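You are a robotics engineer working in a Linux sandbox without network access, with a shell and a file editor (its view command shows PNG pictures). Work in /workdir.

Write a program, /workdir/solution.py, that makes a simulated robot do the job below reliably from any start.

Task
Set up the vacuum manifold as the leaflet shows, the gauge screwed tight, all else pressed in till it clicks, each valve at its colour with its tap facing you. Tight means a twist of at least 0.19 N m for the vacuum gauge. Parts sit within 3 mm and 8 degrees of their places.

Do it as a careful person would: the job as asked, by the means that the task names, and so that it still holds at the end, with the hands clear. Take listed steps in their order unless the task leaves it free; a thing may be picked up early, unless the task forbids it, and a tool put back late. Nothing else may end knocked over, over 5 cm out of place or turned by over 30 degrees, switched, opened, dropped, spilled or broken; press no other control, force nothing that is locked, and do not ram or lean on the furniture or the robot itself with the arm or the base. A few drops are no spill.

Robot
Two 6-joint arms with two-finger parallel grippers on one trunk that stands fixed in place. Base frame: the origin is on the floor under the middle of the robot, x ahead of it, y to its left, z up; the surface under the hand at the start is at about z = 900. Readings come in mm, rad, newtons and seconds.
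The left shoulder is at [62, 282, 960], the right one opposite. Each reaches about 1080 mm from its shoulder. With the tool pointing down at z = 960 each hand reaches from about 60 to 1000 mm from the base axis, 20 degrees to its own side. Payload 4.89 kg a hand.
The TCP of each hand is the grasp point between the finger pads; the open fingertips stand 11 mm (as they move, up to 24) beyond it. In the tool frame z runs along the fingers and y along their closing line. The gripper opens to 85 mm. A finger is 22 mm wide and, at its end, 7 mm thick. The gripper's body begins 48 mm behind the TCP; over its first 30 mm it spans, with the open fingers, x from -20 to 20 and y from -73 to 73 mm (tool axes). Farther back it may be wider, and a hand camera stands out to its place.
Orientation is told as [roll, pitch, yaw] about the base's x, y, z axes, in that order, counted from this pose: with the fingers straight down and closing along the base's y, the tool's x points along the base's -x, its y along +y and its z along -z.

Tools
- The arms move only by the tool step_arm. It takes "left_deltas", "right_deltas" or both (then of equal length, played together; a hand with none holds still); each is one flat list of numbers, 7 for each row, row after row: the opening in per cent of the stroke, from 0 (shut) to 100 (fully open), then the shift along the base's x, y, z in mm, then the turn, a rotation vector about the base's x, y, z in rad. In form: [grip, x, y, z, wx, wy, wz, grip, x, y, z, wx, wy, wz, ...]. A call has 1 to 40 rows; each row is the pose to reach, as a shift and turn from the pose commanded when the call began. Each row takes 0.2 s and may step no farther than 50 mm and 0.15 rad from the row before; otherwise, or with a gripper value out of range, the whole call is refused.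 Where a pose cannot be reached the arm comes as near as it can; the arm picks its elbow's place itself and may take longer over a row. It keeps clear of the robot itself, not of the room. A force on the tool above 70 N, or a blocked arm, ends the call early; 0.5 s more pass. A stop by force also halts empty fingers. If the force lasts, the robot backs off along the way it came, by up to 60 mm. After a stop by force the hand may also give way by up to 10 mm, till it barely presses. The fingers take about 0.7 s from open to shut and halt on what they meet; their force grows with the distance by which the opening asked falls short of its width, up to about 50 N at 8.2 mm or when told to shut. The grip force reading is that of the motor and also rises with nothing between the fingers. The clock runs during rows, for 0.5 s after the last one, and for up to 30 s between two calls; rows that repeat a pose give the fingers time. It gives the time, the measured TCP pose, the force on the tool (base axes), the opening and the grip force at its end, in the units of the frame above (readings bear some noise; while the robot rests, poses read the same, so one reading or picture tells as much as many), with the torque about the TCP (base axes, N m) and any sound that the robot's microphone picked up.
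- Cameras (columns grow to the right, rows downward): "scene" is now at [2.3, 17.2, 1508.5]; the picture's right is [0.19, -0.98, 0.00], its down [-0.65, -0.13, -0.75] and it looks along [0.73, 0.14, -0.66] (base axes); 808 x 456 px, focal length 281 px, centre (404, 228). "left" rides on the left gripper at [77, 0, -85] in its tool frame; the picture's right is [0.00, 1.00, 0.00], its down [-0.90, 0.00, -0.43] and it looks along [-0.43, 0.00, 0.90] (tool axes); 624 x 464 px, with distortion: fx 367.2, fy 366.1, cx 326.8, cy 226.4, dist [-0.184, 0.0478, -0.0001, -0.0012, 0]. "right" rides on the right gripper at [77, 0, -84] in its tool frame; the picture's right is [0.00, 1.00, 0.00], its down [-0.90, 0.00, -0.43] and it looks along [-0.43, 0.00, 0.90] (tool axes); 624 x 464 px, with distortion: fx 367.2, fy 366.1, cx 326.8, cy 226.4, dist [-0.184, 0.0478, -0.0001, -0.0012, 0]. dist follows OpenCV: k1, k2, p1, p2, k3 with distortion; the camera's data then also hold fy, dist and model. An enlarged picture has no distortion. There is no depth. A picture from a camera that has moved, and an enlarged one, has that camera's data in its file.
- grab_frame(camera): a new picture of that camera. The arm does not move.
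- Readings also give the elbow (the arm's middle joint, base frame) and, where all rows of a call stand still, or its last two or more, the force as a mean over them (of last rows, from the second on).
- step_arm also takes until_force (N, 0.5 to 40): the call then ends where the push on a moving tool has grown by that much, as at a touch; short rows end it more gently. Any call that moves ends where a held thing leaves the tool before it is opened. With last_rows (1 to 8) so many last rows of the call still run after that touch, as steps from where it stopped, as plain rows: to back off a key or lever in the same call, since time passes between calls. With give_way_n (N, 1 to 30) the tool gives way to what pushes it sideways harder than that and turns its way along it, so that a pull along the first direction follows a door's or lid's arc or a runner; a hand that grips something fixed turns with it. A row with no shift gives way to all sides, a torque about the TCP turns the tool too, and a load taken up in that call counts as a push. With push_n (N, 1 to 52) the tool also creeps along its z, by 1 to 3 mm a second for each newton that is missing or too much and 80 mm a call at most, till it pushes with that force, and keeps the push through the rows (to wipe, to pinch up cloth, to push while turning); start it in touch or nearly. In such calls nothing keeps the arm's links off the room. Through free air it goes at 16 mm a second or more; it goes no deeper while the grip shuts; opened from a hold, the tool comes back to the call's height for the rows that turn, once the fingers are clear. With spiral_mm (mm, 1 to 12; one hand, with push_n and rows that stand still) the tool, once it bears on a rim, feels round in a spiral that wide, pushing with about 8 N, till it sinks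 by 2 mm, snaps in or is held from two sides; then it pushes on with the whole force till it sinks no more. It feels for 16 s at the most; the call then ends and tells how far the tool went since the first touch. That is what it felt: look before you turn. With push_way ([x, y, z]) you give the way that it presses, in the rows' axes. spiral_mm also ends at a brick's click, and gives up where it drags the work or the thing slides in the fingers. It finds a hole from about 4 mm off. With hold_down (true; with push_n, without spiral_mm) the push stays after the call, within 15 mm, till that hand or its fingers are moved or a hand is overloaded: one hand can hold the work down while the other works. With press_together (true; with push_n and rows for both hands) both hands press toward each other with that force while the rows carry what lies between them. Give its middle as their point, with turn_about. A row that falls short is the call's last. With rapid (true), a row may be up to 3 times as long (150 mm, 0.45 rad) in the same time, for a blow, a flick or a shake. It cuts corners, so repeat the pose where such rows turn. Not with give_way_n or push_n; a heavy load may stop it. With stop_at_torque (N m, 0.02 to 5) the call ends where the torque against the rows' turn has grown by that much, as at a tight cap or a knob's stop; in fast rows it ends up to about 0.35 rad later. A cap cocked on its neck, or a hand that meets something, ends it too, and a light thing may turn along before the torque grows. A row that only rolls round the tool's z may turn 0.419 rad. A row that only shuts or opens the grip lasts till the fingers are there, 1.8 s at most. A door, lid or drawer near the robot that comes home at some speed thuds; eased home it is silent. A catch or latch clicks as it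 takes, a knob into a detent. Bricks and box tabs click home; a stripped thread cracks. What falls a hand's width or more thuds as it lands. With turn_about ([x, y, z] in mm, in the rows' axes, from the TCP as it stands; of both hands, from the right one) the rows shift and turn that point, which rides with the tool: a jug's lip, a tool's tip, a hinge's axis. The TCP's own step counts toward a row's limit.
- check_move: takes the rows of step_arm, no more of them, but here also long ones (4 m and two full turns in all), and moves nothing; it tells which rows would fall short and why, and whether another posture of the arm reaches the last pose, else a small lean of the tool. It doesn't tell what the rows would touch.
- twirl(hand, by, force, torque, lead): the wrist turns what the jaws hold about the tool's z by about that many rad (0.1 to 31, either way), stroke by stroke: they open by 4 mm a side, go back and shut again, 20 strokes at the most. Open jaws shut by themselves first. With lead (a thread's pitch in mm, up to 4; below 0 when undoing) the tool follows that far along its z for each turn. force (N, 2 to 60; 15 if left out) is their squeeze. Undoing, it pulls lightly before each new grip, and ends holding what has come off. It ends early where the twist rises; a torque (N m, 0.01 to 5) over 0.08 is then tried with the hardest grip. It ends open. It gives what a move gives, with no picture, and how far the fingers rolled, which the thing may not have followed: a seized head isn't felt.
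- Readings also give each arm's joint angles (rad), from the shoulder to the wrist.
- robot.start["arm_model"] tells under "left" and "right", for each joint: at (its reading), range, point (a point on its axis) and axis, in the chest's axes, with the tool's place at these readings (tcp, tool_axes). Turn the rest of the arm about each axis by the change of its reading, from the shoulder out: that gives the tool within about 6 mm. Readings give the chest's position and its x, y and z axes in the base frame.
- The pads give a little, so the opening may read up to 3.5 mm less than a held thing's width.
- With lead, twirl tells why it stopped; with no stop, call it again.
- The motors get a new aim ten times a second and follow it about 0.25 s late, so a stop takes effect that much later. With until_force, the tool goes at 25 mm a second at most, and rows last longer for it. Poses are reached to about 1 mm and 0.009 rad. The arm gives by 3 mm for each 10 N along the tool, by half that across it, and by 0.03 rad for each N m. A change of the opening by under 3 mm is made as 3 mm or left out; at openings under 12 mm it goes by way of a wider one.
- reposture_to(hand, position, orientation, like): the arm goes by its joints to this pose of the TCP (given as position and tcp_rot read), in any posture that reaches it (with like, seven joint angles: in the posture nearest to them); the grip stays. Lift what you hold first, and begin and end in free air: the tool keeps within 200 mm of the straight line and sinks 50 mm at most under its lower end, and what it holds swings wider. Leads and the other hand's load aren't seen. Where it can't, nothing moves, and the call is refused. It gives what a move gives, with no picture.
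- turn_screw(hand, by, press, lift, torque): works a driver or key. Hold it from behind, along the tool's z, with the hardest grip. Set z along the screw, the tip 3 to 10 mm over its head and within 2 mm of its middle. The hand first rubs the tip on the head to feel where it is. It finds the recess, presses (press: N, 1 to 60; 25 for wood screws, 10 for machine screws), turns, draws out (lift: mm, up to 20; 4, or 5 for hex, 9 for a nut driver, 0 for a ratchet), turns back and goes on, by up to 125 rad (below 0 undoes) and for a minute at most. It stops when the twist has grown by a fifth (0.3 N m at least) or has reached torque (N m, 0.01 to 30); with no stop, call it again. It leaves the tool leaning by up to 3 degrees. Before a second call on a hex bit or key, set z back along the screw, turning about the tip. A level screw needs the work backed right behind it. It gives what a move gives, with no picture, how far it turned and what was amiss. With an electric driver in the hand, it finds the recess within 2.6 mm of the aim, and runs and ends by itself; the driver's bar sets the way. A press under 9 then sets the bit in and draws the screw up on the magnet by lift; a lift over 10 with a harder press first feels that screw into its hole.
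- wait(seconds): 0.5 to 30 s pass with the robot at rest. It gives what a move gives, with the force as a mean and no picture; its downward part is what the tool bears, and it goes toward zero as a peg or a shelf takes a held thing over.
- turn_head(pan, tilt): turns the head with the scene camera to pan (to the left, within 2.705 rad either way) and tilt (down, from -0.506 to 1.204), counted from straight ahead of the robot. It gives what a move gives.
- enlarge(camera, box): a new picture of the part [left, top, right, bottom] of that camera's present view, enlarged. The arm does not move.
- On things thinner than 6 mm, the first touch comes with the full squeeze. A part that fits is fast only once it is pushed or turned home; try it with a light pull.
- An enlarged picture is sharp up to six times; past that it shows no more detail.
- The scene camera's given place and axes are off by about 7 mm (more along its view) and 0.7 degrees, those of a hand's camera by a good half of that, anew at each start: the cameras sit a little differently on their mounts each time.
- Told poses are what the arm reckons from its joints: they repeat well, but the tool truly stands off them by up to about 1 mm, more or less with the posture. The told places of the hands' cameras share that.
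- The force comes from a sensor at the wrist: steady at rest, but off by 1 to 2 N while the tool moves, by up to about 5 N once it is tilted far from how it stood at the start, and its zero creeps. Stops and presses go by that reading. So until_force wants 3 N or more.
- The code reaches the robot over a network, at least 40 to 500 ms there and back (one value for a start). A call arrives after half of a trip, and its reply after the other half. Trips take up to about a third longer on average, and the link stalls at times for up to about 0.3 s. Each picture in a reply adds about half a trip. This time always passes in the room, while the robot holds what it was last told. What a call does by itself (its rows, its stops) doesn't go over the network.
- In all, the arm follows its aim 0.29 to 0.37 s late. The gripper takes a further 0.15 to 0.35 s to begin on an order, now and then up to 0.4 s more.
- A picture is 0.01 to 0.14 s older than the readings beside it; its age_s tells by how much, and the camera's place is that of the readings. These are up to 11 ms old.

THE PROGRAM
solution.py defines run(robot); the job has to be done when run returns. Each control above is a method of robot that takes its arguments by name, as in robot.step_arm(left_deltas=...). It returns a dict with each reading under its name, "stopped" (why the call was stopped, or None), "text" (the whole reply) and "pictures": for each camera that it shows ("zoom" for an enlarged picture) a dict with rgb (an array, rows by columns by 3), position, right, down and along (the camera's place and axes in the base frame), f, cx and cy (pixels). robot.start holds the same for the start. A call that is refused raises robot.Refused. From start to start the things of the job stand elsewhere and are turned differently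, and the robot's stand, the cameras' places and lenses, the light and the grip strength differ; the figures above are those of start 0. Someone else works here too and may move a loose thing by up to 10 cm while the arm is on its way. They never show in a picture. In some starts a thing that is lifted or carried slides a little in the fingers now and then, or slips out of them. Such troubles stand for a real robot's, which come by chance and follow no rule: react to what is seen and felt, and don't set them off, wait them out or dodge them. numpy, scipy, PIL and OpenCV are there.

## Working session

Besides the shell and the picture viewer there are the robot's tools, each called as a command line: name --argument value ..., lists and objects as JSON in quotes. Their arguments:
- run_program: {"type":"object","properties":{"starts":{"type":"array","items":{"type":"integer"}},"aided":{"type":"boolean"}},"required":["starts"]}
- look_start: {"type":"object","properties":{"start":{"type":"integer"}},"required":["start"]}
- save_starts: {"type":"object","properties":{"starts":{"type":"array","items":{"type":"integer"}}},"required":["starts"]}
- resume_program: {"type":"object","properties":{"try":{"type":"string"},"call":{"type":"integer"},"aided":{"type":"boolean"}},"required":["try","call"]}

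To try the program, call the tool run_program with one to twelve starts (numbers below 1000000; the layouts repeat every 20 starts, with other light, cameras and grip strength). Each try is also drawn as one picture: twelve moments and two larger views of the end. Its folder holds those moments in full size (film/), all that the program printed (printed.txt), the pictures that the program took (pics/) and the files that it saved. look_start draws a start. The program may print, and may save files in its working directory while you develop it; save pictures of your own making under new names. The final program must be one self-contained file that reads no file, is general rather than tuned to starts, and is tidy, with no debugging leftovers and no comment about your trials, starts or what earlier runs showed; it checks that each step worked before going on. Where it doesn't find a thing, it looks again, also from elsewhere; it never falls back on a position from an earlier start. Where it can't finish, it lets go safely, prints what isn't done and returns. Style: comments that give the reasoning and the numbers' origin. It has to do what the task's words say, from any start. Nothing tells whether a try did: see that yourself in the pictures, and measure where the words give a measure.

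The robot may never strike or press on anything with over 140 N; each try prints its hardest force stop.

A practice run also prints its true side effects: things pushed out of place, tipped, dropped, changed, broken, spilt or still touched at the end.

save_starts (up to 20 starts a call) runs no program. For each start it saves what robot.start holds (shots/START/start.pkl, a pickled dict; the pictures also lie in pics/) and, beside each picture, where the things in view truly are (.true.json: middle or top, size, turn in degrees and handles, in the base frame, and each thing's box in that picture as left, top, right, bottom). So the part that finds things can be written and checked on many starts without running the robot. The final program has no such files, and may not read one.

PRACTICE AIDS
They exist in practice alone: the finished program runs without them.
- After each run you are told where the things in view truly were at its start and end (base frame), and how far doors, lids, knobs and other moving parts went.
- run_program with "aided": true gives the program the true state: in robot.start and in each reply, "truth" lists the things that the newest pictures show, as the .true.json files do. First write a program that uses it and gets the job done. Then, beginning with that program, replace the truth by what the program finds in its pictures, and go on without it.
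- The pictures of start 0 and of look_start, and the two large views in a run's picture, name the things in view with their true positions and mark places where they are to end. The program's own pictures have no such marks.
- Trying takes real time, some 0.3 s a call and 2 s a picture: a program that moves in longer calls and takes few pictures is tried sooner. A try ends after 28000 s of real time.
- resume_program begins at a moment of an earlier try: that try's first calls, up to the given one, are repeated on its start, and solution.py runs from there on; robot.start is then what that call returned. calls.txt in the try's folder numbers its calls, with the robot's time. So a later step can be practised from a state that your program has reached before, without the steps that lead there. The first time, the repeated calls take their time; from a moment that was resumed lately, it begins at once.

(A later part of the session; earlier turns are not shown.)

```bash
cd /workdir && cat src/40_arm.py src/50_bench.py
```

```text
# ---------------------------------------------------------------------------
# The arms: reach, motion, fingers and cameras.
# ---------------------------------------------------------------------------
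STROKE = 85.3
# The hand camera as it is meant to sit; Hand.mount holds how it really sits.
MOUNT = pose(axes_from(vec(-0.43, 0, 0.903), Y), (77, 0, -84.3))


TOUCH = 4.0  # N: just above the noise of a moving tool


class Trouble(Exception):
    """A step didn't work; the caller may look again and retry."""


class Link:
    """The robot's controls, with the newest readings kept."""

    def __init__(self, robot):
        self.robot, self.start, self.readings = robot, robot.start, dict(robot.start)
        self.clicked = False  # whether the microphone has picked up a push fit going home

    def call(self, name, **arguments):
        try:
            reply = getattr(self.robot, name)(**arguments)
        except self.robot.Refused as reason:
            raise Trouble(f"{name} was refused: {reason}")
        self.readings.update(reply)
        self.clicked |= bool(re.search("heard:.*(snap|click)", reply["text"]))
        return reply


class Chain:
    """One arm's kinematics, from the model that the robot gives."""

    def __init__(self, start, side):
        model = start["arm_model"][side]
        self.used = [i for i, (low, high) in enumerate(model["range"]) if high > low]
        chest = pose(np.array(start["chest axes"], float).T, start["chest position"])
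        self.home = np.array(model["at"])[self.used]
        self.range = np.array(model["range"])[self.used]
        self.points = apply(chest, np.array(model["point"])[self.used])
        self.axes = unit(np.array(model["axis"])[self.used] @ chest[:3, :3].T)
        self.tool = chest @ pose(np.array(model["tool_axes"]).T, model["tcp"])
        self.roll_sense = np.sign(self.axes[5] @ self.tool[:3, 2])

    def forward(self, joints):
        """The tool's pose, and each joint's point and axis."""
        T, points, axes = np.eye(4), [], []
        for point, axis, change in zip(self.points, self.axes, joints - self.home):
            points.append(apply(T, point))
            axes.append(T[:3, :3] @ axis)
            R = rot(axis * change)
            T = T @ pose(R, point - R @ point)
        return T @ self.tool, np.array(points), np.array(axes)

    def solve(self, goal):
        """Joint angles for a pose, in the posture of the start, or None.  The last
        joint only rolls the tool, so five joints place and aim it first."""
        joints = self.home.copy()
        for _ in range(40):
            T, points, axes = self.forward(joints)
            # 200 mm per rad weighs the aim like the position: it is the hand's length.
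            error = np.r_[goal[:3, 3] - T[:3, 3], 200 * (goal[:3, 2] - T[:3, 2])]
            if norm(error) < 0.5:
                roll = heading(T[:3, :3].T @ goal[:3, 0])
                joints[5] = wrap(joints[5] + self.roll_sense * roll)
                return joints
            J = np.c_[np.cross(axes, T[:3, 3] - points), 200 * np.cross(axes, T[:3, 2])][:5].T
            change = np.linalg.solve(J.T @ J + 25 * np.eye(5), J.T @ error)
            joints[:5] += change * min(1, 0.4 / np.abs(change).max())
        return None

    def reaches(self, goal):
        """Whether a pose is reached with room to spare: the model is good to 6 mm,
        which an elbow bent by 0.3 rad covers, and a wrist near straight would flip."""
        joints = self.solve(goal)
        return (joints is not None and joints[2] > 0.3 and math.sin(joints[4]) > 0.35
                and np.all(np.abs(joints - self.range.mean(1)) < np.ptp(self.range, axis=1) / 2 - 0.1))


class Hand:
    def __init__(self, link, side):
        self.link, self.side = link, side
        self.chain = Chain(link.start, side)
        self.lens = link.start["pictures"][side]
        self.mount, self.white = MOUNT, bench_white(self.lens["rgb"])
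        self.aim = self.tool  # the pose last commanded: rows count from it
        self.opening, self.pad_sights = STROKE, []
        self.part = self.grasp = None  # what it holds, and that part's pose in the tool's frame

    def read(self, name):
        return np.array(self.link.readings[f"{self.side}_{name}"], float)

    @property
    def tool(self):
        return pose(Rotation.from_euler("xyz", self.read("tcp_rot")).as_matrix() @ DOWN,
                    self.read("position"))

    @property
    def width(self):
        return float(self.read("gripper_width"))

    def play(self, poses, **options):
        """One call of step_arm through these poses."""
        grip, rows = float(np.clip(100 * self.opening / STROKE, 0, 100)), []
        for T in poses:
            rows += [grip, *(T[:3, 3] - self.aim[:3, 3]), *rotvec(T[:3, :3] @ self.aim[:3, :3].T)]
        reply = self.link.call("step_arm", **{f"{self.side}_deltas": [float(v) for v in rows]},
                               **options)
        self.aim = self.tool if reply["stopped"] else poses[-1]
        return reply

    def path(self, stops, stride):
        """Poses along straight ways through these stops.  The tool rolls the way
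        round that keeps the last joint inside its range."""
        poses = []
        for start, goal in zip([self.aim, *stops], stops):
            swing = unit(np.cross(start[:3, 2], goal[:3, 2])) * angle(start[:3, 2], goal[:3, 2])
            roll = heading((rot(swing) @ start[:3, :3]).T @ goal[:3, 0])
            first, last = self.chain.solve(start), self.chain.solve(goal)
            if first is not None and last is not None:
                needed = self.chain.roll_sense * (last[5] - first[5])
                roll += 2 * math.pi * round((needed - roll) / (2 * math.pi))
            way = goal[:3, 3] - start[:3, 3]
            count = math.ceil(max(norm(way) / stride, math.hypot(norm(swing), roll) / 0.135) - 1e-6)
            poses += [pose(rot(t * swing) @ start[:3, :3] @ rot(t * roll * Z), start[:3, 3] + t * way)
                      for t in (np.arange(count) + 1) / max(count, 1)]
        return poses

    def move(self, *stops, stride=40.0):
        """Go through free air; `stride` is mm per row of 0.2 s."""
        poses = self.path(stops, stride) + [stops[-1]] * 2
        for first in range(0, len(poses), 22):  # 22 rows stay under half a turn
            reply = self.play(poses[first:first + 22])
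            if reply["stopped"]:
                raise Trouble(f"the {self.side} arm was stopped: {reply['stopped']}")
        if norm(self.tool[:3, 3] - stops[-1][:3, 3]) > 5:
            self.aim = self.tool
            raise Trouble(f"the {self.side} arm fell short of its goal")

    def feel(self, goal, force=TOUCH, stride=2.0):
        """Go slowly, and stop at a touch.  Tells whether there was one."""
        poses = self.path([goal], max(stride, norm(goal[:3, 3] - self.aim[:3, 3]) / 36))
        return bool(self.play(poses + [goal], until_force=force)["stopped"])

    def approach(self, goal):
        """Go down among things, any of which may have been moved since it was seen."""
        start = self.aim
        if self.feel(goal, 6.0, 5.0):
            self.back_off(start)
            raise Trouble(f"the {self.side} hand met something on its way")

    def back_off(self, goal):
        """After a touch.  Empty fingers first open a little, as they may have wedged
        something between them, and would carry it off."""
        if not self.part:
            self.grip(self.opening + 6)
        self.move(goal, stride=10)

    def grip(self, opening):
        self.opening = min(opening, STROKE)
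        self.play([self.aim] * 2)

    def look(self, at=None, span=None):
        """A picture from the hand's camera, whole or `span` mm wide about a point."""
        height, width = self.lens["rgb"].shape[:2]
        box = vec(0, 0, width, height)
        if at is not None:
            point = apply(inv(self.tool @ self.mount), at)
            flat = point[:2] / max(point[2], 30)
            pixel = (vec(self.lens["cx"], self.lens["cy"])
                     + self.lens["f"] * flat * (1 + self.lens["dist"][0] * min(flat @ flat, 0.6)))
            # Past six times there is no more detail.
            half = box[2:] / 2 * np.clip(self.lens["f"] * span / max(point[2], 30) / width, 1 / 6, 1)
            pixel = np.clip(pixel, half, box[2:] - half)
            box = np.r_[pixel - half, pixel + half]
        reply = self.link.call("enlarge", camera=self.side, box=box.tolist())
        view = View(reply["pictures"]["zoom"], self.tool @ self.mount, self.white)
        # The pads look a little thicker than they read; their edges mustn't count as a part's.
        view.tool, view.screens = self.tool, [(self.tool, fingers(max(self.width - 1.2, 0)))]
        return view

    def see_pads(self):
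        """Find roughly how the camera really sits from the pads, whose place is known.
        A wide and a narrow opening together fix its distance as well as its direction."""
        self.pad_sights = []
        for opening in (14, 60):
            self.grip(opening)
            view = self.look(apply(self.tool, (0, 0, 5)), opening + 60)
            view.camera, view.screens = self.mount, []
            self.pad_sights.append((view, pads(self.width)))
        _, offset = search(*self.pad_sights[1], [np.eye(4)], grid((10, 10, 14), 0.8), 0.8)[0]
        self.mount = inv(offset) @ self.mount
        self.calibrate([], np.eye(4))

    def calibrate(self, views, manifold):
        """Fit the camera's mount to the pads and to views of the manifold: seen from
        near and far, that fixes the camera's aim, which the pads alone leave open by
        half a degree.  Gives the worst agreement and the manifold's pose."""
        def mount(x):
            return self.mount @ step6(x)

        sights = [(view, shapes, lambda x: inv(mount(x))) for view, shapes in self.pad_sights]
        sights += [(view, MANIFOLD, lambda x, T=view.tool: inv(T @ mount(x)) @ nudged(manifold, x[6:]))
                   for view in views]
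        slack = np.r_[3, 3, 3, 0.006, 0.006, 0.006, on_surface(5, 0.02, 5)]
        x, scores = fit(sights, np.zeros(12), lambda x: x / slack, (3, 2, 1.5, 1, 0.7, 0.5, 0.4, 0.4)[
            0 if views else 2:], gap=0.8)
        self.mount = mount(x)
        return min(scores), nudged(manifold, x[6:])


def upright(point, yaw=0.0):
    """Tool pose with the fingers straight down; at yaw 0 the camera is on the robot's side."""
    return pose(rot(yaw * Z) @ DOWN, point)


# ---------------------------------------------------------------------------
# What is known of the bench, and finding it in pictures.
# ---------------------------------------------------------------------------
BENCH_HEIGHT = 900  # as the robot's description has it, till the manifold is measured
GOOD_FIT = 0.42  # between the agreement of false and of true fits


def level(x, y, z, yaw=0.0):
    return pose(rot(yaw * Z), (x, y, z))


def on_surface(shift_mm, turn_rad, height_mm=0.5):
    """Slack of a thing that stands level."""
    return vec(shift_mm, shift_mm, height_mm, 0.002, 0.002, turn_rad)


def find_level(view, shapes, near, reach, yaws, tolerance, height_mm=0.5):
    """Search for a thing that stands level, within `reach` (x, y) of a pose."""
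    ranked = search(view, shapes, [near @ turn(yaw * Z) for yaw in yaws],
                    grid((*reach, 0), tolerance), tolerance, gap=3 * tolerance)
    return best_of(refine(view, shapes, guess, on_surface(tolerance * 2, 0.05, height_mm),
                          2 * tolerance, gap=tolerance) for _, guess in ranked[:3])


class Bench:
    def __init__(self):
        self.tray = self.manifold = self.holder = self.rack = self.leaflet = None
        self.fitted = {}  # name: (part, pose in the manifold's frame)
        self.loose = []  # (part, pose) as last seen
        self.phantoms = []  # (part, pose) of finds that a closer look didn't bear out

    @property
    def floor(self):
        return self.tray[2, 3]

    def places(self, part):
        return [T for p, T in self.loose if p is part]

    def others(self, part, place):
        """The loose parts but this one; those of one kind are told apart by their places."""
        return [(p, T) for p, T in self.loose
                if p is not part or KIT[part] > 1 and norm(p.middle(T) - p.middle(place)) > 12]

    def note(self, part, place):
        self.loose = self.others(part, place) + [(part, place)]

    def forget(self, part, place):
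        self.loose = self.others(part, place)

    def believes(self, part, place, score):
        """Whether a fit is good enough; where one proved false before, it has to be sure."""
        doubted = any(p is part and norm(p.middle(T) - p.middle(place)) < 8 and T[:3, 2] @ place[:3, 2] > 0.9
                      for p, T in self.phantoms)
        return score > (part.sure if doubted else part.least)

    def in_rack(self, part, place):
        if part not in RACKED_AT or self.rack is None or place[2, 2] < 0.9:
            return False
        x, y, z = apply(inv(self.rack), place[:3, 3])
        return RACK[0].distance(vec(x, y, 17)) < 0 and abs(z - RACKED_AT[part]) < 4

    def racked(self):
        return [(part, T) for part, T in self.loose if self.in_rack(part, T)]

    def on_manifold(self, place):
        return place[2, 2] > 0.9 and place[2, 3] > self.manifold[2, 3] - 4

    def assembly(self):
        """The manifold's shapes, with the round trunks of the parts that are on it."""
        return MANIFOLD + [Rod(part.trunk.low, part.trunk.high, part.trunk.radii[0], at=T[:3, 3], rims=(1,))
                           for part, T in self.fitted.values()]

    def fixtures(self):
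        """(pose, solids) of what is large enough to hide a part or to carry it."""
        body = [Block((-34, -167, -70), (26, 127, -12)), Block((-54, -155, -70), (46, 122, -52)),
                Block((-9, -192, -70), (1, -160, -28))]
        found = [(self.manifold, body), (self.holder, solids(HOLDER)), (self.rack, RACK)]
        return [(T, shapes) for T, shapes in found if T is not None]

    def screens(self):
        return (self.fixtures() + self.board()
                + [(self.manifold @ T, part.shapes) for part, T in self.fitted.values()])

    def ground(self):
        return [(self.tray, [Block((-150, -420, -99), (150, 420, 0)),
                             Block((-2000, -2000, -99), (2000, 2000, -TRAY_FLOOR))])]

    def board(self):
        """The leaflet with the wedge under it."""
        if self.leaflet is None:
            return []
        return [(self.leaflet @ turn(math.pi / 6 * Y), [Block((0, 0, 0), (120, 420, 302))])]

    def obstacles(self, without=None, ground=True):
        """(pose, solids) of all that the arms must keep off."""
        fixed = [Block((sx * 143, -420, -9), (sx * 150, 420, 8)) for sx in (-1, 1)]
        fixed += [Block((-150, sy * 413, -9), (150, sy * 420, 8)) for sy in (-1, 1)]
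        fixed += [Block((222, -2000, -99), (900, 2000, 700))]  # the shelf and all under it
        found = [(self.tray, fixed)] + self.screens() + self.ground() * ground
        if self.manifold is not None:
            found.append((self.manifold, [Block((-8, -160, -20), (8, 108, 0))]))
        return found + [(T, p.shapes) for p, T in (self.others(*without) if without else self.loose)]

    def levels(self, point, R):
        """Heights at which a part seen about here, and turned like this, may have its
        lowest point: on a surface or, upright, in one of the holder's holes."""
        inside = (np.abs(apply(inv(self.tray), point))[:2] - (150, 420)).max()
        found = [self.floor] * bool(inside < 20) + [self.floor - TRAY_FLOOR] * bool(inside > -5)
        for T, shapes in self.fixtures():
            top = vec(*apply(inv(T), point)[:2], shapes[0].high[2])
            if shapes[0].distance(top) < 8:
                height = apply(T, top)[2]
                found += [height] + [height - TIP] * bool(T is self.holder and R[2, 2] > 0.9)
        return found

    def within_bounds(self, point):
        """Whether a point is on the open bench, short of the shelf."""
        x, y, _ = apply(inv(self.tray), point)
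        return -400 < x < 215 and abs(y) < 650

    def plausible(self, view, part, place):
        """Whether a part would show fairly whole there, and not be inside a fixture, have
        its tip in the bench, or lean steeply with no fixture to lean on."""
        body = apply(place, part.hull[part.hull[:, 2] >= 0])
        room = clearance(self.fixtures(), body).min()
        steep = (0.75 if part is GAUGE else 0.55) < abs(place[2, 2]) < 0.97
        return (room > -4 and (room < 5 or not steep)
                and apply(place, -TIP * Z)[2] > self.floor - TRAY_FLOOR - 1
                and view.shows(apply(inv(view.camera), body)).mean() > 0.55)

    def resting(self, view, part, pixel):
        """The poses in which a part may rest with its mark at a pixel."""
        point = view.at_height(pixel, self.floor + 12)
        return [pose(R, view.at_height(pixel, height + (R @ part.mark)[2] - part.foot(pose(R))) - R @ part.mark)
                for R in part.rests for height in self.levels(point, R)]

    def guesses(self, view, part, pixel):
        """Rough poses, best first, of a part that was sighted at a pixel."""
        # The patch's middle may be nearly half the part's width from its mark.
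        ranked = search(view, part.shapes, self.resting(view, part, pixel),
                        grid((0.45 * part.width, 0.45 * part.width, 0), part.grain), part.grain)
        return (T for score, T in ranked if score > 0.15 and self.plausible(view, part, T))

    def settle(self, view, part, guess):
        """Fit a part to a view, knowing that it rests on something."""
        height = min(self.levels(part.middle(guess), guess), key=lambda z: abs(z - part.foot(guess)))
        score, place = refine(view, part.shapes, guess, vec(4, 4, 4, 0.2, 0.2, 0.2), 2.1 * part.grain,
                              belief=lambda T: [(part.foot(T) - height) / 0.3])
        return score * self.plausible(view, part, place), place

    def sightings(self, view, part):
        """Pixels at which a telling colour of a loose part shows on the bench.  The
        manifold's holes and dots don't count, nor do the parts on it or in the rack."""
        taken = list(apply(self.manifold, [BOSS] + PORTS + [p + (-21, 0, -12) for p in PORTS]))
        for other, T in self.racked() + [(p, self.manifold @ T) for p, T in self.fitted.values()]:
            taken += list(apply(T, between(0 * Z, other.length * Z, 10)))
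        if part in RACKED_AT:  # their colours are also found on the other parts
            taken += [apply(T, other.mark) for other, T in self.loose if other is not part]
        for colour, sizes in part.signs.items():
            for pixel in view.blobs(colour, self.floor, *sizes):
                point = view.at_height(pixel, self.floor + 12)
                tops = [view.at_height(pixel, z + 12) for z in self.levels(point, DOWN)]
                if (self.within_bounds(point) and view.shows(apply(inv(view.camera), tops)).any()
                        and all(norm(view.at_height(pixel, p[2]) - p) > 11 for p in taken)):
                    yield pixel

    def known(self, view, part, pixel):
        """Poses of the known parts that account for a sighting."""
        marks = [(apply(T, part.mark), T) for T in self.places(part)]
        return [T for mark, T in marks if norm(view.at_height(pixel, mark[2]) - mark) < 11 + part.width / 5]

    def spot(self, view, part, pixel):
        """(agreement, pose) of the part at a sighting."""
        return best_of(self.settle(view, part, T) for T in itertools.islice(self.guesses(view, part, pixel), 6))


def find_racked(view, part, rack):
    """(agreement, pose) of each part of this kind that stands in the rack, best first."""
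    cells = [rack @ shift(cell + (0, 0, RACKED_AT[part])) for cell in grid((40, 60, 0), 20)]
    found = []
    for _, guess in search(view, part.shapes, cells, grid((10, 10, 0), 1.0), 1.0)[:12]:
        # A few edges that peep out beside a finger would match anything.
        top = apply(inv(view.camera) @ guess, part.trunk.ends[1].edges(None, 3)[0])
        if view.shows(top).mean() > 0.5 and all(norm(guess[:3, 3] - T[:3, 3]) > 20 for _, T in found):
            found.append(refine(view, part.shapes, guess, vec(2, 2, 0.5, 0.02, 0.02, 0.01), 3))
    return sorted(found, key=lambda result: -result[0])


def clearance(obstacles, points):
    """Each point's distance from the nearest obstacle."""
    nearest = np.full(points.shape[:-1], np.inf)
    flat = points.reshape(-1, 3)
    centre = flat.mean(0)
    radius = norm(flat - centre).max()
    for T, shapes in obstacles:
        back = inv(T)
        near = [s for s in solids(shapes) if s.distance(apply(back, centre)) < radius + 70]
        local = apply(back, points) if near else None
        for shape in near:
            nearest = np.minimum(nearest, shape.distance(local))
    return nearest
```

```bash
cd /workdir && cat src/60_plan.py src/70_scout.py
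```

```text
# ---------------------------------------------------------------------------
# Planning: clear ways, places to look from, and grasps.
# ---------------------------------------------------------------------------
def up(T, mm):
    return shift(0, 0, mm) @ T


def back(T, mm):
    """A tool pose drawn back along its fingers."""
    return T @ shift(0, 0, -mm)


def arm_room(hand, T, obstacles):
    """Room round the forearm and the wrist, which are at most 58 mm in radius."""
    joints = hand.chain.solve(T)
    if joints is None:
        return np.inf
    points = hand.chain.forward(joints)[1]
    spine = np.concatenate([between(a, b, 30) for a, b in zip(points[2:5], points[3:])] + [points[2:]])
    return clearance(obstacles, spine).min() - 58


def within_reach(hand, T):
    """T, drawn toward the arm's foot as far as the arm needs."""
    inward = unit((hand.chain.points[0] - T[:3, 3]) * (1, 1, 0))
    return next((shift(mm * inward) @ T for mm in range(0, 300, 20)
                 if hand.chain.reaches(shift(mm * inward) @ T)), T)


def travel(hand, goal, bench):
    """Go to a pose by a way that is clear of all that is known, and high enough to
    pass over loose things that aren't: the tallest stands 73 mm above the tray."""
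    obstacles = bench.obstacles()
    points = hull(fingers(max(hand.width, hand.opening)) + WRIST, 12)
    if hand.part:
        points = np.r_[points, apply(hand.grasp, hand.part.hull)]
    ways = [[goal]] if norm(goal[:3, 3] - hand.aim[:3, 3]) < 60 else []
    for height in bench.floor + vec(85, 130, 175, 220, 300):
        ways.append([within_reach(hand, up(T, max(0, height - apply(T, points)[:, 2].min())))
                     for T in (hand.aim, goal)] + [goal])
    for stops in ways:
        room = [min(clearance(obstacles, apply(T, points)).min(), arm_room(hand, T, obstacles))
                for T in [hand.aim] + hand.path(stops, 25) + [goal]]
        if min(room) > min(12, room[0] - 1, max(room[-1] - 1, 2)):
            if len(stops) > 1 and stops[-2][2, 3] > goal[2, 3] + 5:
                hand.move(*stops[:-1])
                return hand.approach(goal)
            return hand.move(*stops)
    raise Trouble(f"there is no clear way for the {hand.side} arm")


def vantage(hand, bench, point, distance, yaw=0.0, lean=0.0):
    """A tool pose whose camera looks at a point from this distance.  At yaw 0 it looks
    from the robot's side.  The tool leans, or turns, further where the arm needs it."""
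    obstacles = bench.obstacles()
    points = hull(fingers(hand.opening) + WRIST, 12)
    outward = unit((point - hand.chain.points[0]) * (1, 1, 0))
    for extra, spin in itertools.product((0, 0.2, 0.4, 0.6), (0, -0.5, 0.5)):
        R = rot(extra * np.cross(outward, Z)) @ rot((yaw + spin) * Z) @ rot(-lean * Y) @ DOWN
        T = pose(R, point - R @ apply(hand.mount, (0, 0, distance)))
        if (hand.chain.reaches(T) and arm_room(hand, T, obstacles) > 15
                and clearance(obstacles, apply(T, points)).min() > 15):
            return T
    raise Trouble(f"the {hand.side} hand has no place to look from")


# A planned grasp: its cost, the tool's pose, the part's width there, and the opening
# to come with: 3.5 mm to spare on each side, and not under 12 mm, as smaller openings
# go by way of a wider one.
class Grasp(collections.namedtuple("Grasp", "cost tool width")):
    @property
    def opening(self):
        return max(self.width + 7, 12.5)


LEANS = np.radians((0, -15, 15, -30, 30))


def grasps(place, holds):
    """All the ways to take a part by these holds.  Leaning the tool, and taking the
    part near a pad's edge, each add to the cost."""
    axis = place[:3, 2]
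    for hold in holds:
        point, reach = apply(place, hold.point), fingertips(hold.width)
        if hold.line is not None:
            lines = [place[:3, :3] @ hold.line]
        elif abs(axis[2]) > 0.8:
            lines = [place[:3, :3] @ line for line in FLATS[:6]]
        else:
            lines = [rot(lean * axis) @ unit(np.cross(axis, Z)) for lean in LEANS]
        for line, lean, side in itertools.product(lines, LEANS, (1, -1)):
            z = rot(lean * line) @ unit(line[2] * line - Z)
            R = axes_from(z, side * np.cross(line, z))
            if angle(z, -Z) < 0.7:
                for offset, depth in itertools.product(hold.offsets, hold.depths):
                    cost = hold.cost + 2 * angle(z, -Z) + 0.08 * abs(offset) + 0.3 * (hold.depths[0] - depth)
                    yield Grasp(cost, pose(R, point - R @ (offset, 0, reach - depth)), hold.width)


@functools.lru_cache(None)
def finger_points(width, opening):
    """Points on the hand at an opening, with the fingers as long as at this width."""
    longer = vec(0, 0, fingertips(width) - fingertips(opening))
    boxes = fingers(opening)
    return np.r_[hull(boxes[0::4], 3), hull(boxes[1::4], 4), hull(boxes[2::4] + boxes[3::4] + WRIST, 9)] + longer


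def best_grasp(hand, bench, part, place, candidates):
    """The cheapest grasp that the arm reaches and that leaves room round the fingers."""
    ground, others = bench.ground(), bench.obstacles(without=(part, place), ground=False)
    body = apply(place, hull(part.shapes, 1.5))
    # A small cost on turning keeps the choice from flipping between looks.
    ranked = sorted((g._replace(cost=g.cost + 0.1 * angle(g.tool[:3, 0], hand.aim[:3, 0]))
                     for g in candidates), key=lambda g: g.cost)
    best = None
    for grasp in ranked:
        if best and grasp.cost >= best.cost:
            break
        T, points = grasp.tool, finger_points(grasp.width, grasp.opening)
        if clearance(ground, apply(T, points)).min() < 0.7:
            continue
        room = clearance(others, apply(T, points)).min()
        cost = grasp.cost + 1.2 * max(0, 3.5 - room)
        if room < 0.3 or best and cost >= best.cost:
            continue
        # Nothing of the part but the place of the hold may meet the shutting fingers.
        if clearance([(T, fingers(grasp.width + 2.4) + fingers(grasp.opening))], body).min() < 0.3:
            continue
        way = np.concatenate([apply(back(T, mm), points) for mm in (8, 18, 35)])
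        if (clearance(others, way).min() > min(room, 2) - 0.3 and hand.chain.reaches(T)
                and hand.chain.reaches(back(T, 55)) and arm_room(hand, T, others) > 10):
            best = grasp._replace(cost=cost)
    return best


# ---------------------------------------------------------------------------
# Finding things, and finding them again.
# ---------------------------------------------------------------------------
SMALL_TURNS = np.radians(np.arange(-12, 13, 4))
EMPTY = 2.0  # mm: fingers that shut further than this hold nothing
CLOSE = 190  # mm from the camera, at which the fingers still clear all that stands on the tray
SIDES = (0.0, -0.9, 0.9)  # yaws to look from, one after the other
# Four pictures cover the tray and the bench in front of it; these are their middles.
OUTLOOKS = ((40, 0, 0), (40, 330, 0), (-190, 0, 0), (40, -300, 0))


class Scout:
    """The two hands as eyes.  One works at a time, while the other waits aside."""

    def __init__(self, robot):
        self.link, self.bench = Link(robot), Bench()
        self.left, self.right = Hand(self.link, "left"), Hand(self.link, "right")

    def park(self, hand):
        """In front of its own shoulder, higher than anything on the bench."""
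        place = upright(vec(390, math.copysign(370, hand.chain.points[0][1]), BENCH_HEIGHT + 310))
        if self.bench.tray is None:
            hand.move(place)
        elif norm(hand.aim[:3, 3] - place[:3, 3]) > 5:
            travel(hand, place, self.bench)

    def go(self, hand, goal):
        self.park(self.right if hand is self.left else self.left)
        travel(hand, goal, self.bench)

    def face(self, hand, point, distance, yaw=0.0, lean=0.0):
        if not hand.part:
            hand.opening = STROKE  # open fingers hide the least
        self.go(hand, vantage(hand, self.bench, point, distance, yaw, lean))

    def look(self, hand, at=None, span=None):
        """A view that knows what stands in the way of loose parts."""
        view = hand.look(at, span)
        view.screens += self.bench.screens()
        return view

    def find_tray(self):
        """Search the head's picture for the tray, over all of the bench in reach."""
        picture = self.link.start["pictures"]["scene"]
        for pan in (0.0, 0.3, -0.3, None):
            camera = pose(axes_from(vec(*picture["along"]), vec(*picture["right"])), picture["position"])
            view = View(picture, camera, bench_white(picture["rgb"]))
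            score, tray = find_level(view, TRAY, level(750, 0, BENCH_HEIGHT + TRAY_FLOOR), (250, 280),
                                     SMALL_TURNS, 8)
            # This camera is coarse, and the arms hide some of the rim.
            if score > 0.3:
                self.bench.tray = level(*tray[:3, 3], heading(tray[:3, 0]))
                return
            if pan is not None:
                self.park(self.left)
                self.park(self.right)
                self.link.call("turn_head", pan=pan, tilt=0.7)
                picture = self.link.call("grab_frame", camera="scene")["pictures"]["scene"]
        raise Trouble("the tray wasn't found")

    def locate(self, hand, name, shapes, near, reach, span, height_mm=0.5):
        """Find a fixture near a pose on the tray: first in a whole picture, then in an
        enlarged one.  Gives its pose and both views."""
        for yaw in SIDES:
            self.face(hand, near[:3, 3], 360, yaw)
            wide = hand.look()
            wide.white = hand.white = bench_white(wide.rgb)
            _, place = find_level(wide, shapes, near, reach, SMALL_TURNS, 3, height_mm)
            close = hand.look(place[:3, 3], span)
            score, place = refine(close, shapes, place, on_surface(3, 0.02, height_mm), 2.5, gap=1.5)
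            if score > GOOD_FIT:
                return place, wide, close
        raise Trouble(f"the {name} wasn't found")

    def find_manifold(self, hand):
        bench = self.bench
        bench.manifold, _, far = self.locate(hand, "manifold", bench.assembly(),
                                             up(bench.tray, MANIFOLD_HEIGHT), (120, 150), 360, 4.0)
        return far

    def set_up(self, hand):
        """Calibrate a hand's camera; the manifold's height gives the tray's."""
        bench = self.bench
        for _ in range(3):
            self.park(hand)
            hand.see_pads()
            far = self.find_manifold(hand)
            self.face(hand, apply(bench.manifold, (0, -25, 0)), CLOSE)
            score, manifold = hand.calibrate([far, hand.look()], bench.manifold)
            if score > GOOD_FIT:
                bench.manifold, bench.tray[2, 3] = manifold, manifold[2, 3] - MANIFOLD_HEIGHT
                return
        raise Trouble(f"the {hand.side} camera couldn't be calibrated")

    def fit_tray(self, view):
        score, tray = find_level(view, TRAY, self.bench.tray, (45, 45), np.radians((-3, 0, 3)), 2.5, 0.1)
        if score > GOOD_FIT:
            self.bench.tray = tray

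    def find_rack(self):
        """The rack stands in the right half of the tray, with the gauge and the columns."""
        bench = self.bench
        rack, wide, close = self.locate(self.right, "rack", RACK, bench.tray @ shift(0, -280, 0),
                                        (120, 150), 230)
        self.fit_tray(wide)
        bench.loose = [(part, T) for part, T in bench.loose if not bench.in_rack(part, T)]
        bench.rack = rack
        close.screens.append((rack, RACK))
        bench.loose += [(part, T) for part in RACKED_AT for score, T in find_racked(close, part, rack)
                        if score > GOOD_FIT]

    def find_leaflet(self):
        """It stands beyond the tray's left end, where the left forearm may meet it."""
        bench = self.bench
        near = bench.tray @ shift(0, 480, -TRAY_FLOOR)
        for yaw in (0.7, 1.1):
            self.face(self.left, apply(near, (80, 80, 100)), 560, yaw, 0.45)
            score, place = find_level(self.left.look(), LEAFLET, near, (240, 100),
                                      np.radians(np.arange(-10, 31, 2.5)), 5)
            if score > 0.3:
                bench.leaflet = place
                return

    def find_holder(self):
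        """The holder lies in the left half of the tray, with most loose parts about it."""
        bench = self.bench
        bench.holder, wide, _ = self.locate(self.left, "holder", HOLDER, bench.tray @ shift(0, 280, 0),
                                            (120, 150), 230)
        self.fit_tray(wide)
        wide.screens += bench.screens()
        self.survey(self.left, wide)

    def unplaced(self, part):
        """How many parts of this kind are neither fitted nor held."""
        placed = [p for p, _ in self.bench.fitted.values()] + [self.left.part, self.right.part]
        return KIT[part] - placed.count(part)

    def wanted(self, sought):
        """The kinds of parts to look out for.  The gauge and the columns are hard to tell
        from other things, and are only looked for by name."""
        return [part for part in KIT if self.unplaced(part) and (part is sought or part not in RACKED_AT)]

    def survey(self, hand, wide, sought=None):
        """Enlarge each patch of a telling colour that no known part accounts for.  Gives
        the doubtful finds of the sought part, best first."""
        bench, enlarged, doubts = self.bench, [], []
        for part in self.wanted(sought):
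            for pixel in bench.sightings(wide, part):
                point = wide.at_height(pixel, bench.floor + 12)
                if not bench.known(wide, part, pixel) and all(norm(point - p) > 15 for p in enlarged):
                    doubts += self.inspect(hand, point, part)
                    enlarged.append(point)
        return [place for score, place, part in sorted(doubts, key=lambda entry: -entry[0]) if part is sought]

    def inspect(self, hand, point, sought):
        """Bring up to date what is known of the parts in a close-up about a point.  Gives
        (agreement, pose, part) of the finds that are too faint to go by."""
        bench = self.bench
        view = self.look(hand, point, 160 if sought in RACKED_AT else 120)
        kinds = self.wanted(sought)
        expected = [(part, T) for part, T in bench.loose if part in kinds and bench.plausible(view, part, T)]
        found = [(*bench.settle(view, part, T), part) for part, T in expected]
        for part, T in expected:
            bench.forget(part, T)
        for score, place, part in found:
            if score > part.sure:
                bench.note(part, place)
        found += [(*bench.spot(view, part, pixel), part) for part in kinds
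                  for pixel in bench.sightings(view, part) if not bench.known(view, part, pixel)]
        for score, place, part in sorted(found, key=lambda entry: entry[0]):
            if score and bench.believes(part, place, score):
                bench.note(part, place)
        return [(score, place, part) for score, place, part in found if 0.6 * part.least < score <= part.least]

    def nearer(self, point):
        return self.left if apply(inv(self.bench.tray), point)[1] > -20 else self.right

    def hunt(self, part, count, outlooks, yaws=(0.0,)):
        """Look over the bench till so many loose parts of this kind are known.  In dim
        light a part and a shadow look alike from afar, so the camera goes close."""
        bench = self.bench
        for yaw, outlook in itertools.product(yaws, apply(bench.tray, outlooks)):
            doubts = []
            if len(bench.places(part)) < count:
                with contextlib.suppress(Trouble):  # there are other places to look from
                    hand = self.nearer(outlook)
                    self.face(hand, outlook, 330, yaw)
                    doubts = self.survey(hand, self.look(hand), part)
            for point in map(part.middle, doubts[:2]):
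                if len(bench.places(part)) < count:
                    with contextlib.suppress(Trouble):
                        self.face(self.nearer(point), point, CLOSE, yaw)
                        self.inspect(self.nearer(point), point, part)

    def seek(self, part):
        """The places of the loose parts of this kind.  If none is known, look all over the
        bench, then from other sides, for what hides behind the holder or the manifold."""
        if part in RACKED_AT and not self.bench.places(part):
            self.find_rack()
        self.hunt(part, 1, OUTLOOKS, (0.0, -1.4, 1.4))
        if not self.bench.places(part):
            raise Trouble(f"no {part.name} was found")
        return self.bench.places(part)

    def find_again(self, hand, part, place):
        """Look at a loose part from close by; it may have been moved."""
        bench = self.bench
        if bench.in_rack(part, place) or bench.on_manifold(place):
            view = self.look(hand, apply(place, (0, 0, part.length)), 110)
            score, found = refine(view, part.shapes, place, vec(3, 3, 0.7, 0.01, 0.01, 0.05), 3)
            bench.forget(part, place)
            if score > part.least:
                bench.note(part, found)
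        else:
            self.inspect(hand, part.middle(place), part)
        for found in bench.places(part):
            if norm(part.middle(found) - part.middle(place)) < 25:
                return found
        bench.phantoms.append((part, place))
        raise Trouble(f"the {part.name} isn't where it was")

    def check_manifold(self, hand, point):
        """Fit the manifold afresh in this hand's own view, from close by: the errors of
        the arm and the camera then drop out between the held part and its port."""
        bench = self.bench
        view = hand.look(point, 190)
        view.screens += [(bench.manifold @ T, part.shapes) for part, T in bench.fitted.values()]
        if hand.part:
            view.screens.append((hand.tool @ hand.grasp, hand.part.shapes))
        score, found = refine(view, bench.assembly(), bench.manifold, on_surface(2, 0.003, 0.7), 2.5, gap=0.7)
        if score < GOOD_FIT:
            raise Trouble("the manifold isn't where it was")
        bench.manifold = found

    def check_width(self, hand):
        if hand.width < EMPTY:
            part, hand.part = hand.part, None
            raise Trouble(f"the {part.name} slipped from the {hand.side} hand")

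    def check_load(self, hand):
        """Fit the held part in the hand's own view: it shifts as the fingers shut, and
        it may slide later.  Whatever it does, its axis stays midway between the pads."""
        self.check_width(hand)
        part, tool = hand.part, hand.tool
        guess = tool @ hand.grasp
        view = hand.look(part.middle(guess), part.length + 50)
        score, found = refine(view, part.shapes, guess, vec(2, 2, 2, 0.05, 0.05, 0.05), 3, gap=0.6,
                              belief=lambda T: apply(inv(tool) @ T, (0 * Z, 30 * Z))[:, 1] / 0.3)
        if score < 0.35:  # lower than GOOD_FIT, as the pads hide the clearest edges
            raise Trouble(f"the {part.name} doesn't sit as it should in the {hand.side} hand")
        # One picture tells the distance only to about 1.5 mm.  The grasp told it to
        # about 0.6 mm, unless the part has plainly moved since.
        sight = unit(part.middle(found) - view.camera[:3, 3])
        moved = part.middle(found) - part.middle(guess)
        doubt = 0.6 + norm(np.cross(moved, sight))
        hand.grasp = inv(tool) @ shift(-sight * (moved @ sight) * 1.5 ** 2 / (1.5 ** 2 + doubt ** 2)) @ found

    def watch_seat(self, hand, part, seat, sides):
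        """For each of these sides (None is where the hand is), the pose of a part that stands
        on a seat, or None.  The hole fixes it sideways, so one picture tells height and turn."""
        bench = self.bench
        for side in sides:
            try:
                if side is not None:
                    self.face(hand, part.middle(bench.manifold @ seat), CLOSE, side)
                self.check_manifold(hand, apply(bench.manifold, seat[:3, 3]))
            except Trouble:
                continue
            home = bench.manifold @ seat
            view = hand.look(part.middle(home), part.length + 60)
            poses = [home @ turn(yaw * Z) for yaw in (YAWS if part in VALVES.values() else [0])]
            guesses = [T for _, T in search(view, part.shapes, poses, np.outer(np.arange(TIP + 1), Z), 1)]
            score, found = best_of(refine(view, part.shapes, T, vec(0.3, 0.3, 2, 0.01, 0.01, 0.1), 2.5, gap=0.7)
                                   for T in [home] + guesses[:1])
            yield found if score > part.least else None

    def sits_wrong(self, hand, part, seat):
        """Whether pictures show a fitted part standing proud or turned; one good view clears
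        it.  A part that is home reads up to 3 mm high, a valve that isn't about 7 mm."""
        wrong = False
        for found in self.watch_seat(hand, part, seat, (None, *SIDES)):
            if found is not None:
                error = inv(self.bench.manifold @ seat) @ found
                wrong = error[2, 3] > 3.5 or part in VALVES.values() and abs(heading(error[:3, 0])) > 0.11
                if not wrong:
                    break
        return wrong
```

```bash
cd /workdir && cat src/80_job.py
```

```text
# ---------------------------------------------------------------------------
# The job.
# ---------------------------------------------------------------------------
HOVER = 55  # how far back the hand stops for a last look
ATTEMPTS = 6
TIGHT = 0.25  # N m: a third more than the job asks for, which covers the sensor's error
TOP_LEANS = np.radians((0, -10, 10, -20, 20, -30, 30, -38, 38, -45, 45))


def pinches(part, place):
    """Grasps of a lying part by its lower end alone, with the camera on the side of its
    top: they leave the top free for the other hand."""
    return [g for g in grasps(place, [part.pinch]) if g.tool[:3, 0] @ place[:3, 2] > 0.99]


def from_above(part, line, lean=0.0):
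    """The tool's pose, in a part's frame, for a grasp round its top that closes along a line."""
    z = rot(lean * line) @ -Z
    point = (part.length - part.bite / 2) * Z
    return pose(axes_from(z, np.cross(line, z)), point - z * (fingertips(part.width) - part.bite / 2))


class Job(Scout):
    def take(self, hand, part, place, ways, leeway=3.0):
        """Grasp a loose part by the best of the grasps that `ways` gives for its pose.
        A width within `leeway` of the planned one shows that it hasn't turned."""
        bench = self.bench
        for look in range(4):
            grasp = best_grasp(hand, bench, part, place, ways(place))
            if not grasp:
                raise Trouble(f"the {hand.side} hand can't get at the {part.name}")
            hover, hand.opening = back(grasp.tool, HOVER), grasp.opening
            change = inv(hand.aim) @ hover
            if look and norm(change[:3, 3]) < 20 and norm(rotvec(change[:3, :3])) < 0.3:
                break
            self.go(hand, hover)
            place = self.find_again(hand, part, place)
        else:
            raise Trouble(f"the {part.name} looks different each time")
        hand.move(back(grasp.tool, HOVER - 10), stride=10)
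        hand.approach(back(grasp.tool, 14))
        if hand.feel(grasp.tool):
            if norm(hand.aim[:3, 3] - grasp.tool[:3, 3]) > 2.5:
                hand.back_off(back(grasp.tool, HOVER))
                raise Trouble(f"the fingers met something beside the {part.name}")
            hand.move(back(hand.aim, 1))
        hand.grip(0)
        if hand.width < EMPTY or abs(hand.width - grasp.width) > leeway:
            self.let_go(hand, grasp.opening - hand.width)
            raise Trouble(f"the fingers didn't shut on the {part.name} as they should")
        bench.forget(part, place)
        hand.part, hand.grasp = part, inv(hand.tool) @ place

    def take_top(self, part, place, seat):
        """Grasp a standing part round its top; gives the hand, or None if neither can.
        At the far ports a wrist has to lean back toward its shoulder, so the part is taken
        with the least lean that will do at its seat.  The gauge, to be twirled, allows none."""
        hands = (self.right, self.left) if part in RACKED_AT else (self.left, self.right)
        for hand, lean in itertools.product(hands, [0.0] if part is GAUGE else TOP_LEANS):
            tools = [from_above(part, line, lean) for line in FLATS]
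            if part in VALVES.values():
                tools = [tool for tool in tools if self.facing(hand, part, inv(tool), seat) is not None]
            elif self.facing(hand, part, inv(tools[0]), seat) is None:
                continue

            def ways(T):
                return [Grasp(0, T @ tool, part.width) for tool in tools]

            if best_grasp(hand, self.bench, part, place, ways(place)):
                self.take(hand, part, place, ways)
                return hand
        return None

    def lift(self, hand):
        hand.move(up(hand.aim, 20), up(hand.aim, 60), stride=10)
        self.check_width(hand)
        return hand

    def let_go(self, hand, by=9):
        hand.grip(hand.width + by)
        hand.part = None
        self.draw_back(hand)

    def draw_back(self, hand):
        """Along the fingers till they are clear of the deepest hold, and then on as far as
        a stretched arm can."""
        hand.move(back(hand.aim, COLUMN.bite + 5), within_reach(hand, back(hand.aim, HOVER)), stride=15)

    def lay_down(self, hand):
        """Lay the held part on the free bench in front of the tray, midway between the
        arms, and turned so that the right wrist can pinch it.  One that is upside down
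        is set down askew, so that it falls on its side."""
        bench, part = self.bench, hand.part
        table = bench.floor - TRAY_FLOOR
        points = np.r_[finger_points(hand.width, hand.width + 9), apply(hand.grasp, part.hull)]
        tilts = (0.7, -0.7) if (hand.aim @ hand.grasp)[2, 2] < -0.7 else (0.0,)
        for y, yaw, tilt in itertools.product((0, 80, -80), (0, 0.8, -0.8, 1.6, -1.6, 2.4, -2.4), tilts):
            tool = turn(yaw * Z) @ hand.aim @ turn(tilt * Y)
            spot = vec(apply(bench.tray, (-225, 0, 0))[0], y, 0)
            tool = shift((spot - part.middle(tool @ hand.grasp)) * (1, 1, 0)) @ tool
            tool = up(tool, table - apply(tool, points)[:, 2].min())
            place = tool @ hand.grasp
            toward_top = heading(-place[:3, 2])
            if (hand.chain.reaches(tool) and clearance(bench.obstacles(ground=False), apply(tool, points)).min() > 20
                    and all(self.right.chain.reaches(upright(place[:3, 3], toward_top + d)) for d in (-0.3, 0, 0.3))):
                self.go(hand, up(tool, 25))
                hand.feel(up(tool, -1))
                self.let_go(hand)
                bench.note(part, place)
                self.face(hand, part.middle(place), CLOSE, heading(-hand.aim[:3, 0]))
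                return self.find_again(hand, part, place)
        raise Trouble(f"there is no free place for the {part.name}")

    def hand_over(self):
        """The right hand holds a part by its lower end; the left takes it round its top.
        Both lean by 45 degrees, so that the wrists and cameras stay apart."""
        giver, taker, part = self.right, self.left, self.right.part
        meeting = vec(apply(self.bench.tray, (-130, 0, 0))[0], 0, self.bench.floor + 170)
        self.go(giver, pose(axes_from(vec(0, 1, -1), vec(0, 1, 1)), meeting))
        self.check_load(giver)
        place = giver.tool @ giver.grasp
        line = unit(place[:3, :3].T @ giver.tool[:3, 1] * (1, 1, 0))
        if part in VALVES.values():
            line = max(FLATS, key=lambda flat: flat @ line)
        tool = place @ from_above(part, line)
        taker.opening = part.width + 12
        travel(taker, back(tool, 110), self.bench)
        taker.move(back(tool, 25), stride=20)
        if taker.feel(tool):
            taker.back_off(back(tool, HOVER))
            raise Trouble(f"the left hand met the {part.name} too early")
        taker.grip(0)
        if abs(taker.width - part.width) > 2.5:
            self.let_go(taker, part.width + 12 - taker.width)
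            raise Trouble(f"the left hand missed the {part.name}")
        taker.part, taker.grasp = part, inv(taker.tool) @ giver.tool @ giver.grasp
        self.let_go(giver, 22)

    def fetch(self, part, seat):
        """Get a part into a hand, held round its top, and give that hand.  A lying part is
        pinched and handed over; if it is hemmed in, it is first moved to the free bench."""
        bench = self.bench
        places = self.seek(part)
        for moves in range(3):
            for place in places:
                hand = place[2, 2] > 0.5 and self.take_top(part, place, seat)
                if hand:
                    return self.lift(hand)
            for place in places:
                pinch = best_grasp(self.right, bench, part, place, pinches(part, place))
                if pinch and (pinch.cost < 1.1 or moves):
                    self.take(self.right, part, place, lambda T: pinches(part, T))
                    self.lift(self.right)
                    self.hand_over()
                    return self.left
            for hand, place in itertools.product((self.left, self.right), places):
                if best_grasp(hand, bench, part, place, grasps(place, part.holds)):
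                    self.take(hand, part, place, lambda T: grasps(T, part.holds), leeway=np.inf)
                    places = [self.lay_down(self.lift(hand))]
                    break
            else:
                break
        raise Trouble(f"neither hand can get at the {part.name}")

    def facing(self, hand, part, grasp, seat):
        """The seat (manifold frame), turned as the part is to sit on it, or None if the
        hand can't get there.  A valve's tap faces the robot; the other parts are round,
        and go in whichever way leaves the fingers room."""
        bench, options = self.bench, []
        obstacles, points = bench.obstacles(), finger_points(part.width, part.width + 9)
        for yaw in [0.0] if part in VALVES.values() else YAWS:
            tool = bench.manifold @ seat @ turn(yaw * Z) @ inv(grasp)
            room = clearance(obstacles, apply(tool, points)).min()
            if room > 1.5 and hand.chain.reaches(tool) and hand.chain.reaches(up(tool, TIP + 10)):
                options.append((min(room, 6) - angle(tool[:3, 0], hand.aim[:3, 0]), seat @ turn(yaw * Z)))
        return best_of(options)[1]

    def line_up(self, hand, seat):
        """Hold the part over its seat, and look at both.  Gives the tool's pose with the
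        part home."""
        bench = self.bench
        self.check_width(hand)
        seat = self.facing(hand, hand.part, hand.grasp, seat)
        if seat is None:
            raise Trouble(f"the {hand.side} hand can't bring the {hand.part.name} to its place")
        self.go(hand, up(bench.manifold @ seat @ inv(hand.grasp), TIP + 10))
        self.check_load(hand)
        self.check_manifold(hand, apply(bench.manifold, seat[:3, 3]))
        return bench.manifold @ seat @ inv(hand.grasp)

    def enter(self, hand, home, went_in):
        """Feel the tip into its hole.  The chamfer takes it from about 1.5 mm off; else
        it is tried round about, first along the line of sight, where the doubt is most."""
        sight = heading((home @ hand.grasp)[:3, 3] - (home @ hand.mount)[:3, 3])
        rings = [(0, 0)] + [(1.5, a) for a in (180, 0, 90, 270)] + [(2.8, a) for a in range(0, 360, 60)]
        self.link.clicked = False
        for radius, degrees in rings:
            goal = shift(rot((sight + math.radians(degrees)) * Z) @ (radius * X)) @ home
            hand.move(up(goal, TIP + 3), stride=4)
            hand.feel(up(goal, -3), 6.0, 1.5)
            if went_in(hand, goal):
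                return
            hand.move(up(goal, TIP + 3), stride=4)
            self.check_width(hand)
        raise Trouble(f"the {hand.part.name} didn't go into its hole")

    def press_home(self, hand, home):
        """Press till it clicks, and tell whether it did.  The arm gives way like a spring,
        about 1.8 N for each mm, so each step adds some 6 N; a push fit takes 45 N at most.
        A tip that hasn't sunk at all under half of that stands on the rim.  The click may
        come a millimetre or two short of home, so a light push is made firm after it."""
        start, rest = hand.aim, hand.read("wrist_force")[2]
        for depth in np.arange(3.5, 45, 3.5):
            push, height = hand.read("wrist_force")[2] - rest, hand.tool[2, 3]
            on_rim = height > max(start[2, 3] - 0.8, home[2, 3] + TIP / 2)
            if push > (18 if self.link.clicked else 22 if on_rim else 50):
                break
            if hand.play([up(start, 1.75 - depth), up(start, -depth)])["stopped"]:
                break
        hand.move(up(hand.aim, hand.tool[2, 3] - hand.aim[2, 3]), stride=5)
        return self.link.clicked

    def screw_tight(self, hand):
        """The thread has a pitch of 1 mm and runs freely for about three turns."""
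        # If the gauge has slid in the fingers, they first move back onto its axis.
        middle = apply(hand.tool @ hand.grasp, (0, 0, GAUGE.length - GAUGE.bite / 2))
        centred = shift(middle - (GAUGE.length - GAUGE.bite / 2) * Z) @ from_above(
            GAUGE, unit(hand.tool[:3, 1] * (1, 1, 0)))
        if norm((centred - hand.tool)[:2, 3]) > 1.5 or angle(hand.tool[:3, 2], -Z) > 0.035:
            hand.grip(hand.width + 9)
            hand.move(centred, stride=3)
        for _ in range(6):
            reply = self.link.call("twirl", hand=hand.side, by=2 * math.pi, force=20, torque=TIGHT, lead=1.0)
            hand.aim, hand.opening, hand.part = hand.tool, hand.width, None
            if "twist" in (reply["stopped"] or "") and self.nip_up(hand) > TIGHT:
                return self.draw_back(hand)
        raise Trouble("the gauge didn't come tight")

    def nip_up(self, hand):
        """Turn the gauge through the last 0.12 rad, in which its seal drags with 0.33 N m,
        up to its stop.  There each step adds some 0.15 N m.  Gives the most twist read."""
        start, opening, rest, twist = hand.aim, hand.opening, hand.read("torque")[2], 0.0
        hand.grip(0)
        for roll in np.arange(0.006, 0.18, 0.006):
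            reply = hand.play([start @ turn(roll * Z)] * 2)
            twist = max(twist, hand.read("torque")[2] - rest)
            if twist > 0.44 or reply["stopped"]:
                break
        hand.grip(opening)
        return twist

    def fit_part(self, part, seat):
        """Bring a part to its seat and fasten it there.  Gives the hand that did it."""
        hand = next((hand for hand in (self.left, self.right) if hand.part is part), None)
        hand = hand or self.fetch(part, seat)
        home = self.line_up(hand, seat)
        if part is GAUGE:
            # Its thread meets the boss's 4 mm above home; the rim is at 9 mm.
            self.enter(hand, home, lambda hand, goal: hand.aim[2, 3] - goal[2, 3] < 6.5)
            self.screw_tight(hand)
        else:
            self.enter(hand, home, self.press_home)
            self.let_go(hand)
        return hand

    def finish(self, part, seat, place):
        """Fasten a part that stands on its seat already.  It isn't lifted, as it may hold
        fast and take the manifold along; for the same reason it needn't click again."""
        self.bench.note(part, place)
        hand = self.take_top(part, place, seat)
        if not hand:
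            raise Trouble(f"neither hand can get at the {part.name} on its seat")
        if part is GAUGE:
            self.screw_tight(hand)
            return hand
        place = hand.aim @ hand.grasp
        error = inv(place) @ self.bench.manifold @ seat
        if part in VALVES.values():
            hand.move(place @ turn(heading(error[:3, 0]) * Z) @ inv(hand.grasp))
        self.link.clicked = False
        self.press_home(hand, hand.aim)
        self.let_go(hand)
        return hand

    def get_ready(self, attempt):
        for hand in (self.left, self.right):
            hand.aim = hand.tool
        self.find_tray()
        self.set_up(self.right)
        self.find_rack()
        self.set_up(self.left)
        self.find_leaflet()
        self.find_holder()

    def feel_hands(self):
        """After a mishap: where the hands are, and whether they still hold anything."""
        for hand in (self.left, self.right):
            hand.aim = hand.tool
            if hand.part:
                hand.grip(0)
                if hand.width < EMPTY:
                    hand.part = None

    def recover(self, part, seat, keep):
        """Look at everything afresh, as things may have been moved or dropped, and lay down
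        what the hands hold; with `keep`, a part that is held round its top stays in the hand.
        Gives the part's pose if it stands on its seat."""
        bench = self.bench
        self.feel_hands()
        lowest = min(self.left.aim, self.right.aim, key=lambda T: T[2, 3])  # the one that was at work
        self.find_manifold(self.right if self.left.part else self.left)
        if not (self.left.part or self.right.part):
            hand = self.right if part in RACKED_AT else self.left
            standing = next(self.watch_seat(hand, part, seat, SIDES), None)
            if standing is not None:
                return standing
        self.find_rack()
        self.find_holder()
        self.hunt(part, self.unplaced(part), [apply(inv(bench.tray), lowest[:3, 3]) * (1, 1, 0), *OUTLOOKS])
        for hand in (self.left, self.right):
            if hand.part and not (keep and hand.grasp[2, 2] < -0.6):
                self.lay_down(hand)
        return None

    def do_step(self, name, part, seat, attempt):
        standing = self.recover(part, seat, keep=attempt % 2) if attempt else None
        hand = self.fit_part(part, seat) if standing is None else self.finish(part, seat, standing)
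        self.bench.fitted[name] = part, seat
        if self.sits_wrong(hand, part, seat):
            if standing is None:
                del self.bench.fitted[name]
                raise Trouble("it doesn't sit as it should")
            print(f"Not done: {name} still sits wrong, and more force would only do harm.")

    def clear_hands(self):
        """Lay down whatever is still held, and take both hands away."""
        self.feel_hands()
        for hand in (self.left, self.right):
            if hand.part:
                with contextlib.suppress(Trouble):
                    self.lay_down(hand)
        for hand in (self.left, self.right):
            with contextlib.suppress(Trouble):
                self.park(hand)


def steps():
    """(name, part, seat) in the leaflet's order.  The columns go on from the far port,
    so that the leaning hand is always over valves that are still bare."""
    ports = list(enumerate(zip(PORT_COLOURS, PORTS), 1))
    yield "the gauge", GAUGE, shift(BOSS)
    yield from ((f"the stopper in port {n}", STOPPER, shift(p)) for n, (c, p) in ports if c == "black")
    yield from ((f"the valve in port {n}", VALVES[c], shift(p) @ turn(math.pi * Z))
                for n, (c, p) in ports if c != "black")
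    yield from ((f"the column on valve {n}", COLUMN, up(shift(p), VALVES[c].length))
                for n, (c, p) in ports if c != "black")


def persist(name, action, *arguments):
    """Repeat an action, which is told the attempt's number, till it goes through."""
    for attempt in range(ATTEMPTS):
        try:
            return action(*arguments, attempt)
        except Trouble as trouble:
            print(f"With {name}: {trouble}.")
    raise Trouble(f"{name} went wrong {ATTEMPTS} times")


def run(robot):
    job = Job(robot)
    try:
        persist("the first look round", job.get_ready)
        for name, part, seat in steps():
            persist(name, job.do_step, name, part, seat)
    except Trouble as trouble:
        missing = [name for name, _, _ in steps() if name not in job.bench.fitted]
        print(f"Stopped, as {trouble}.  Not done: {', '.join(missing)}.")
    job.clear_hands()
```

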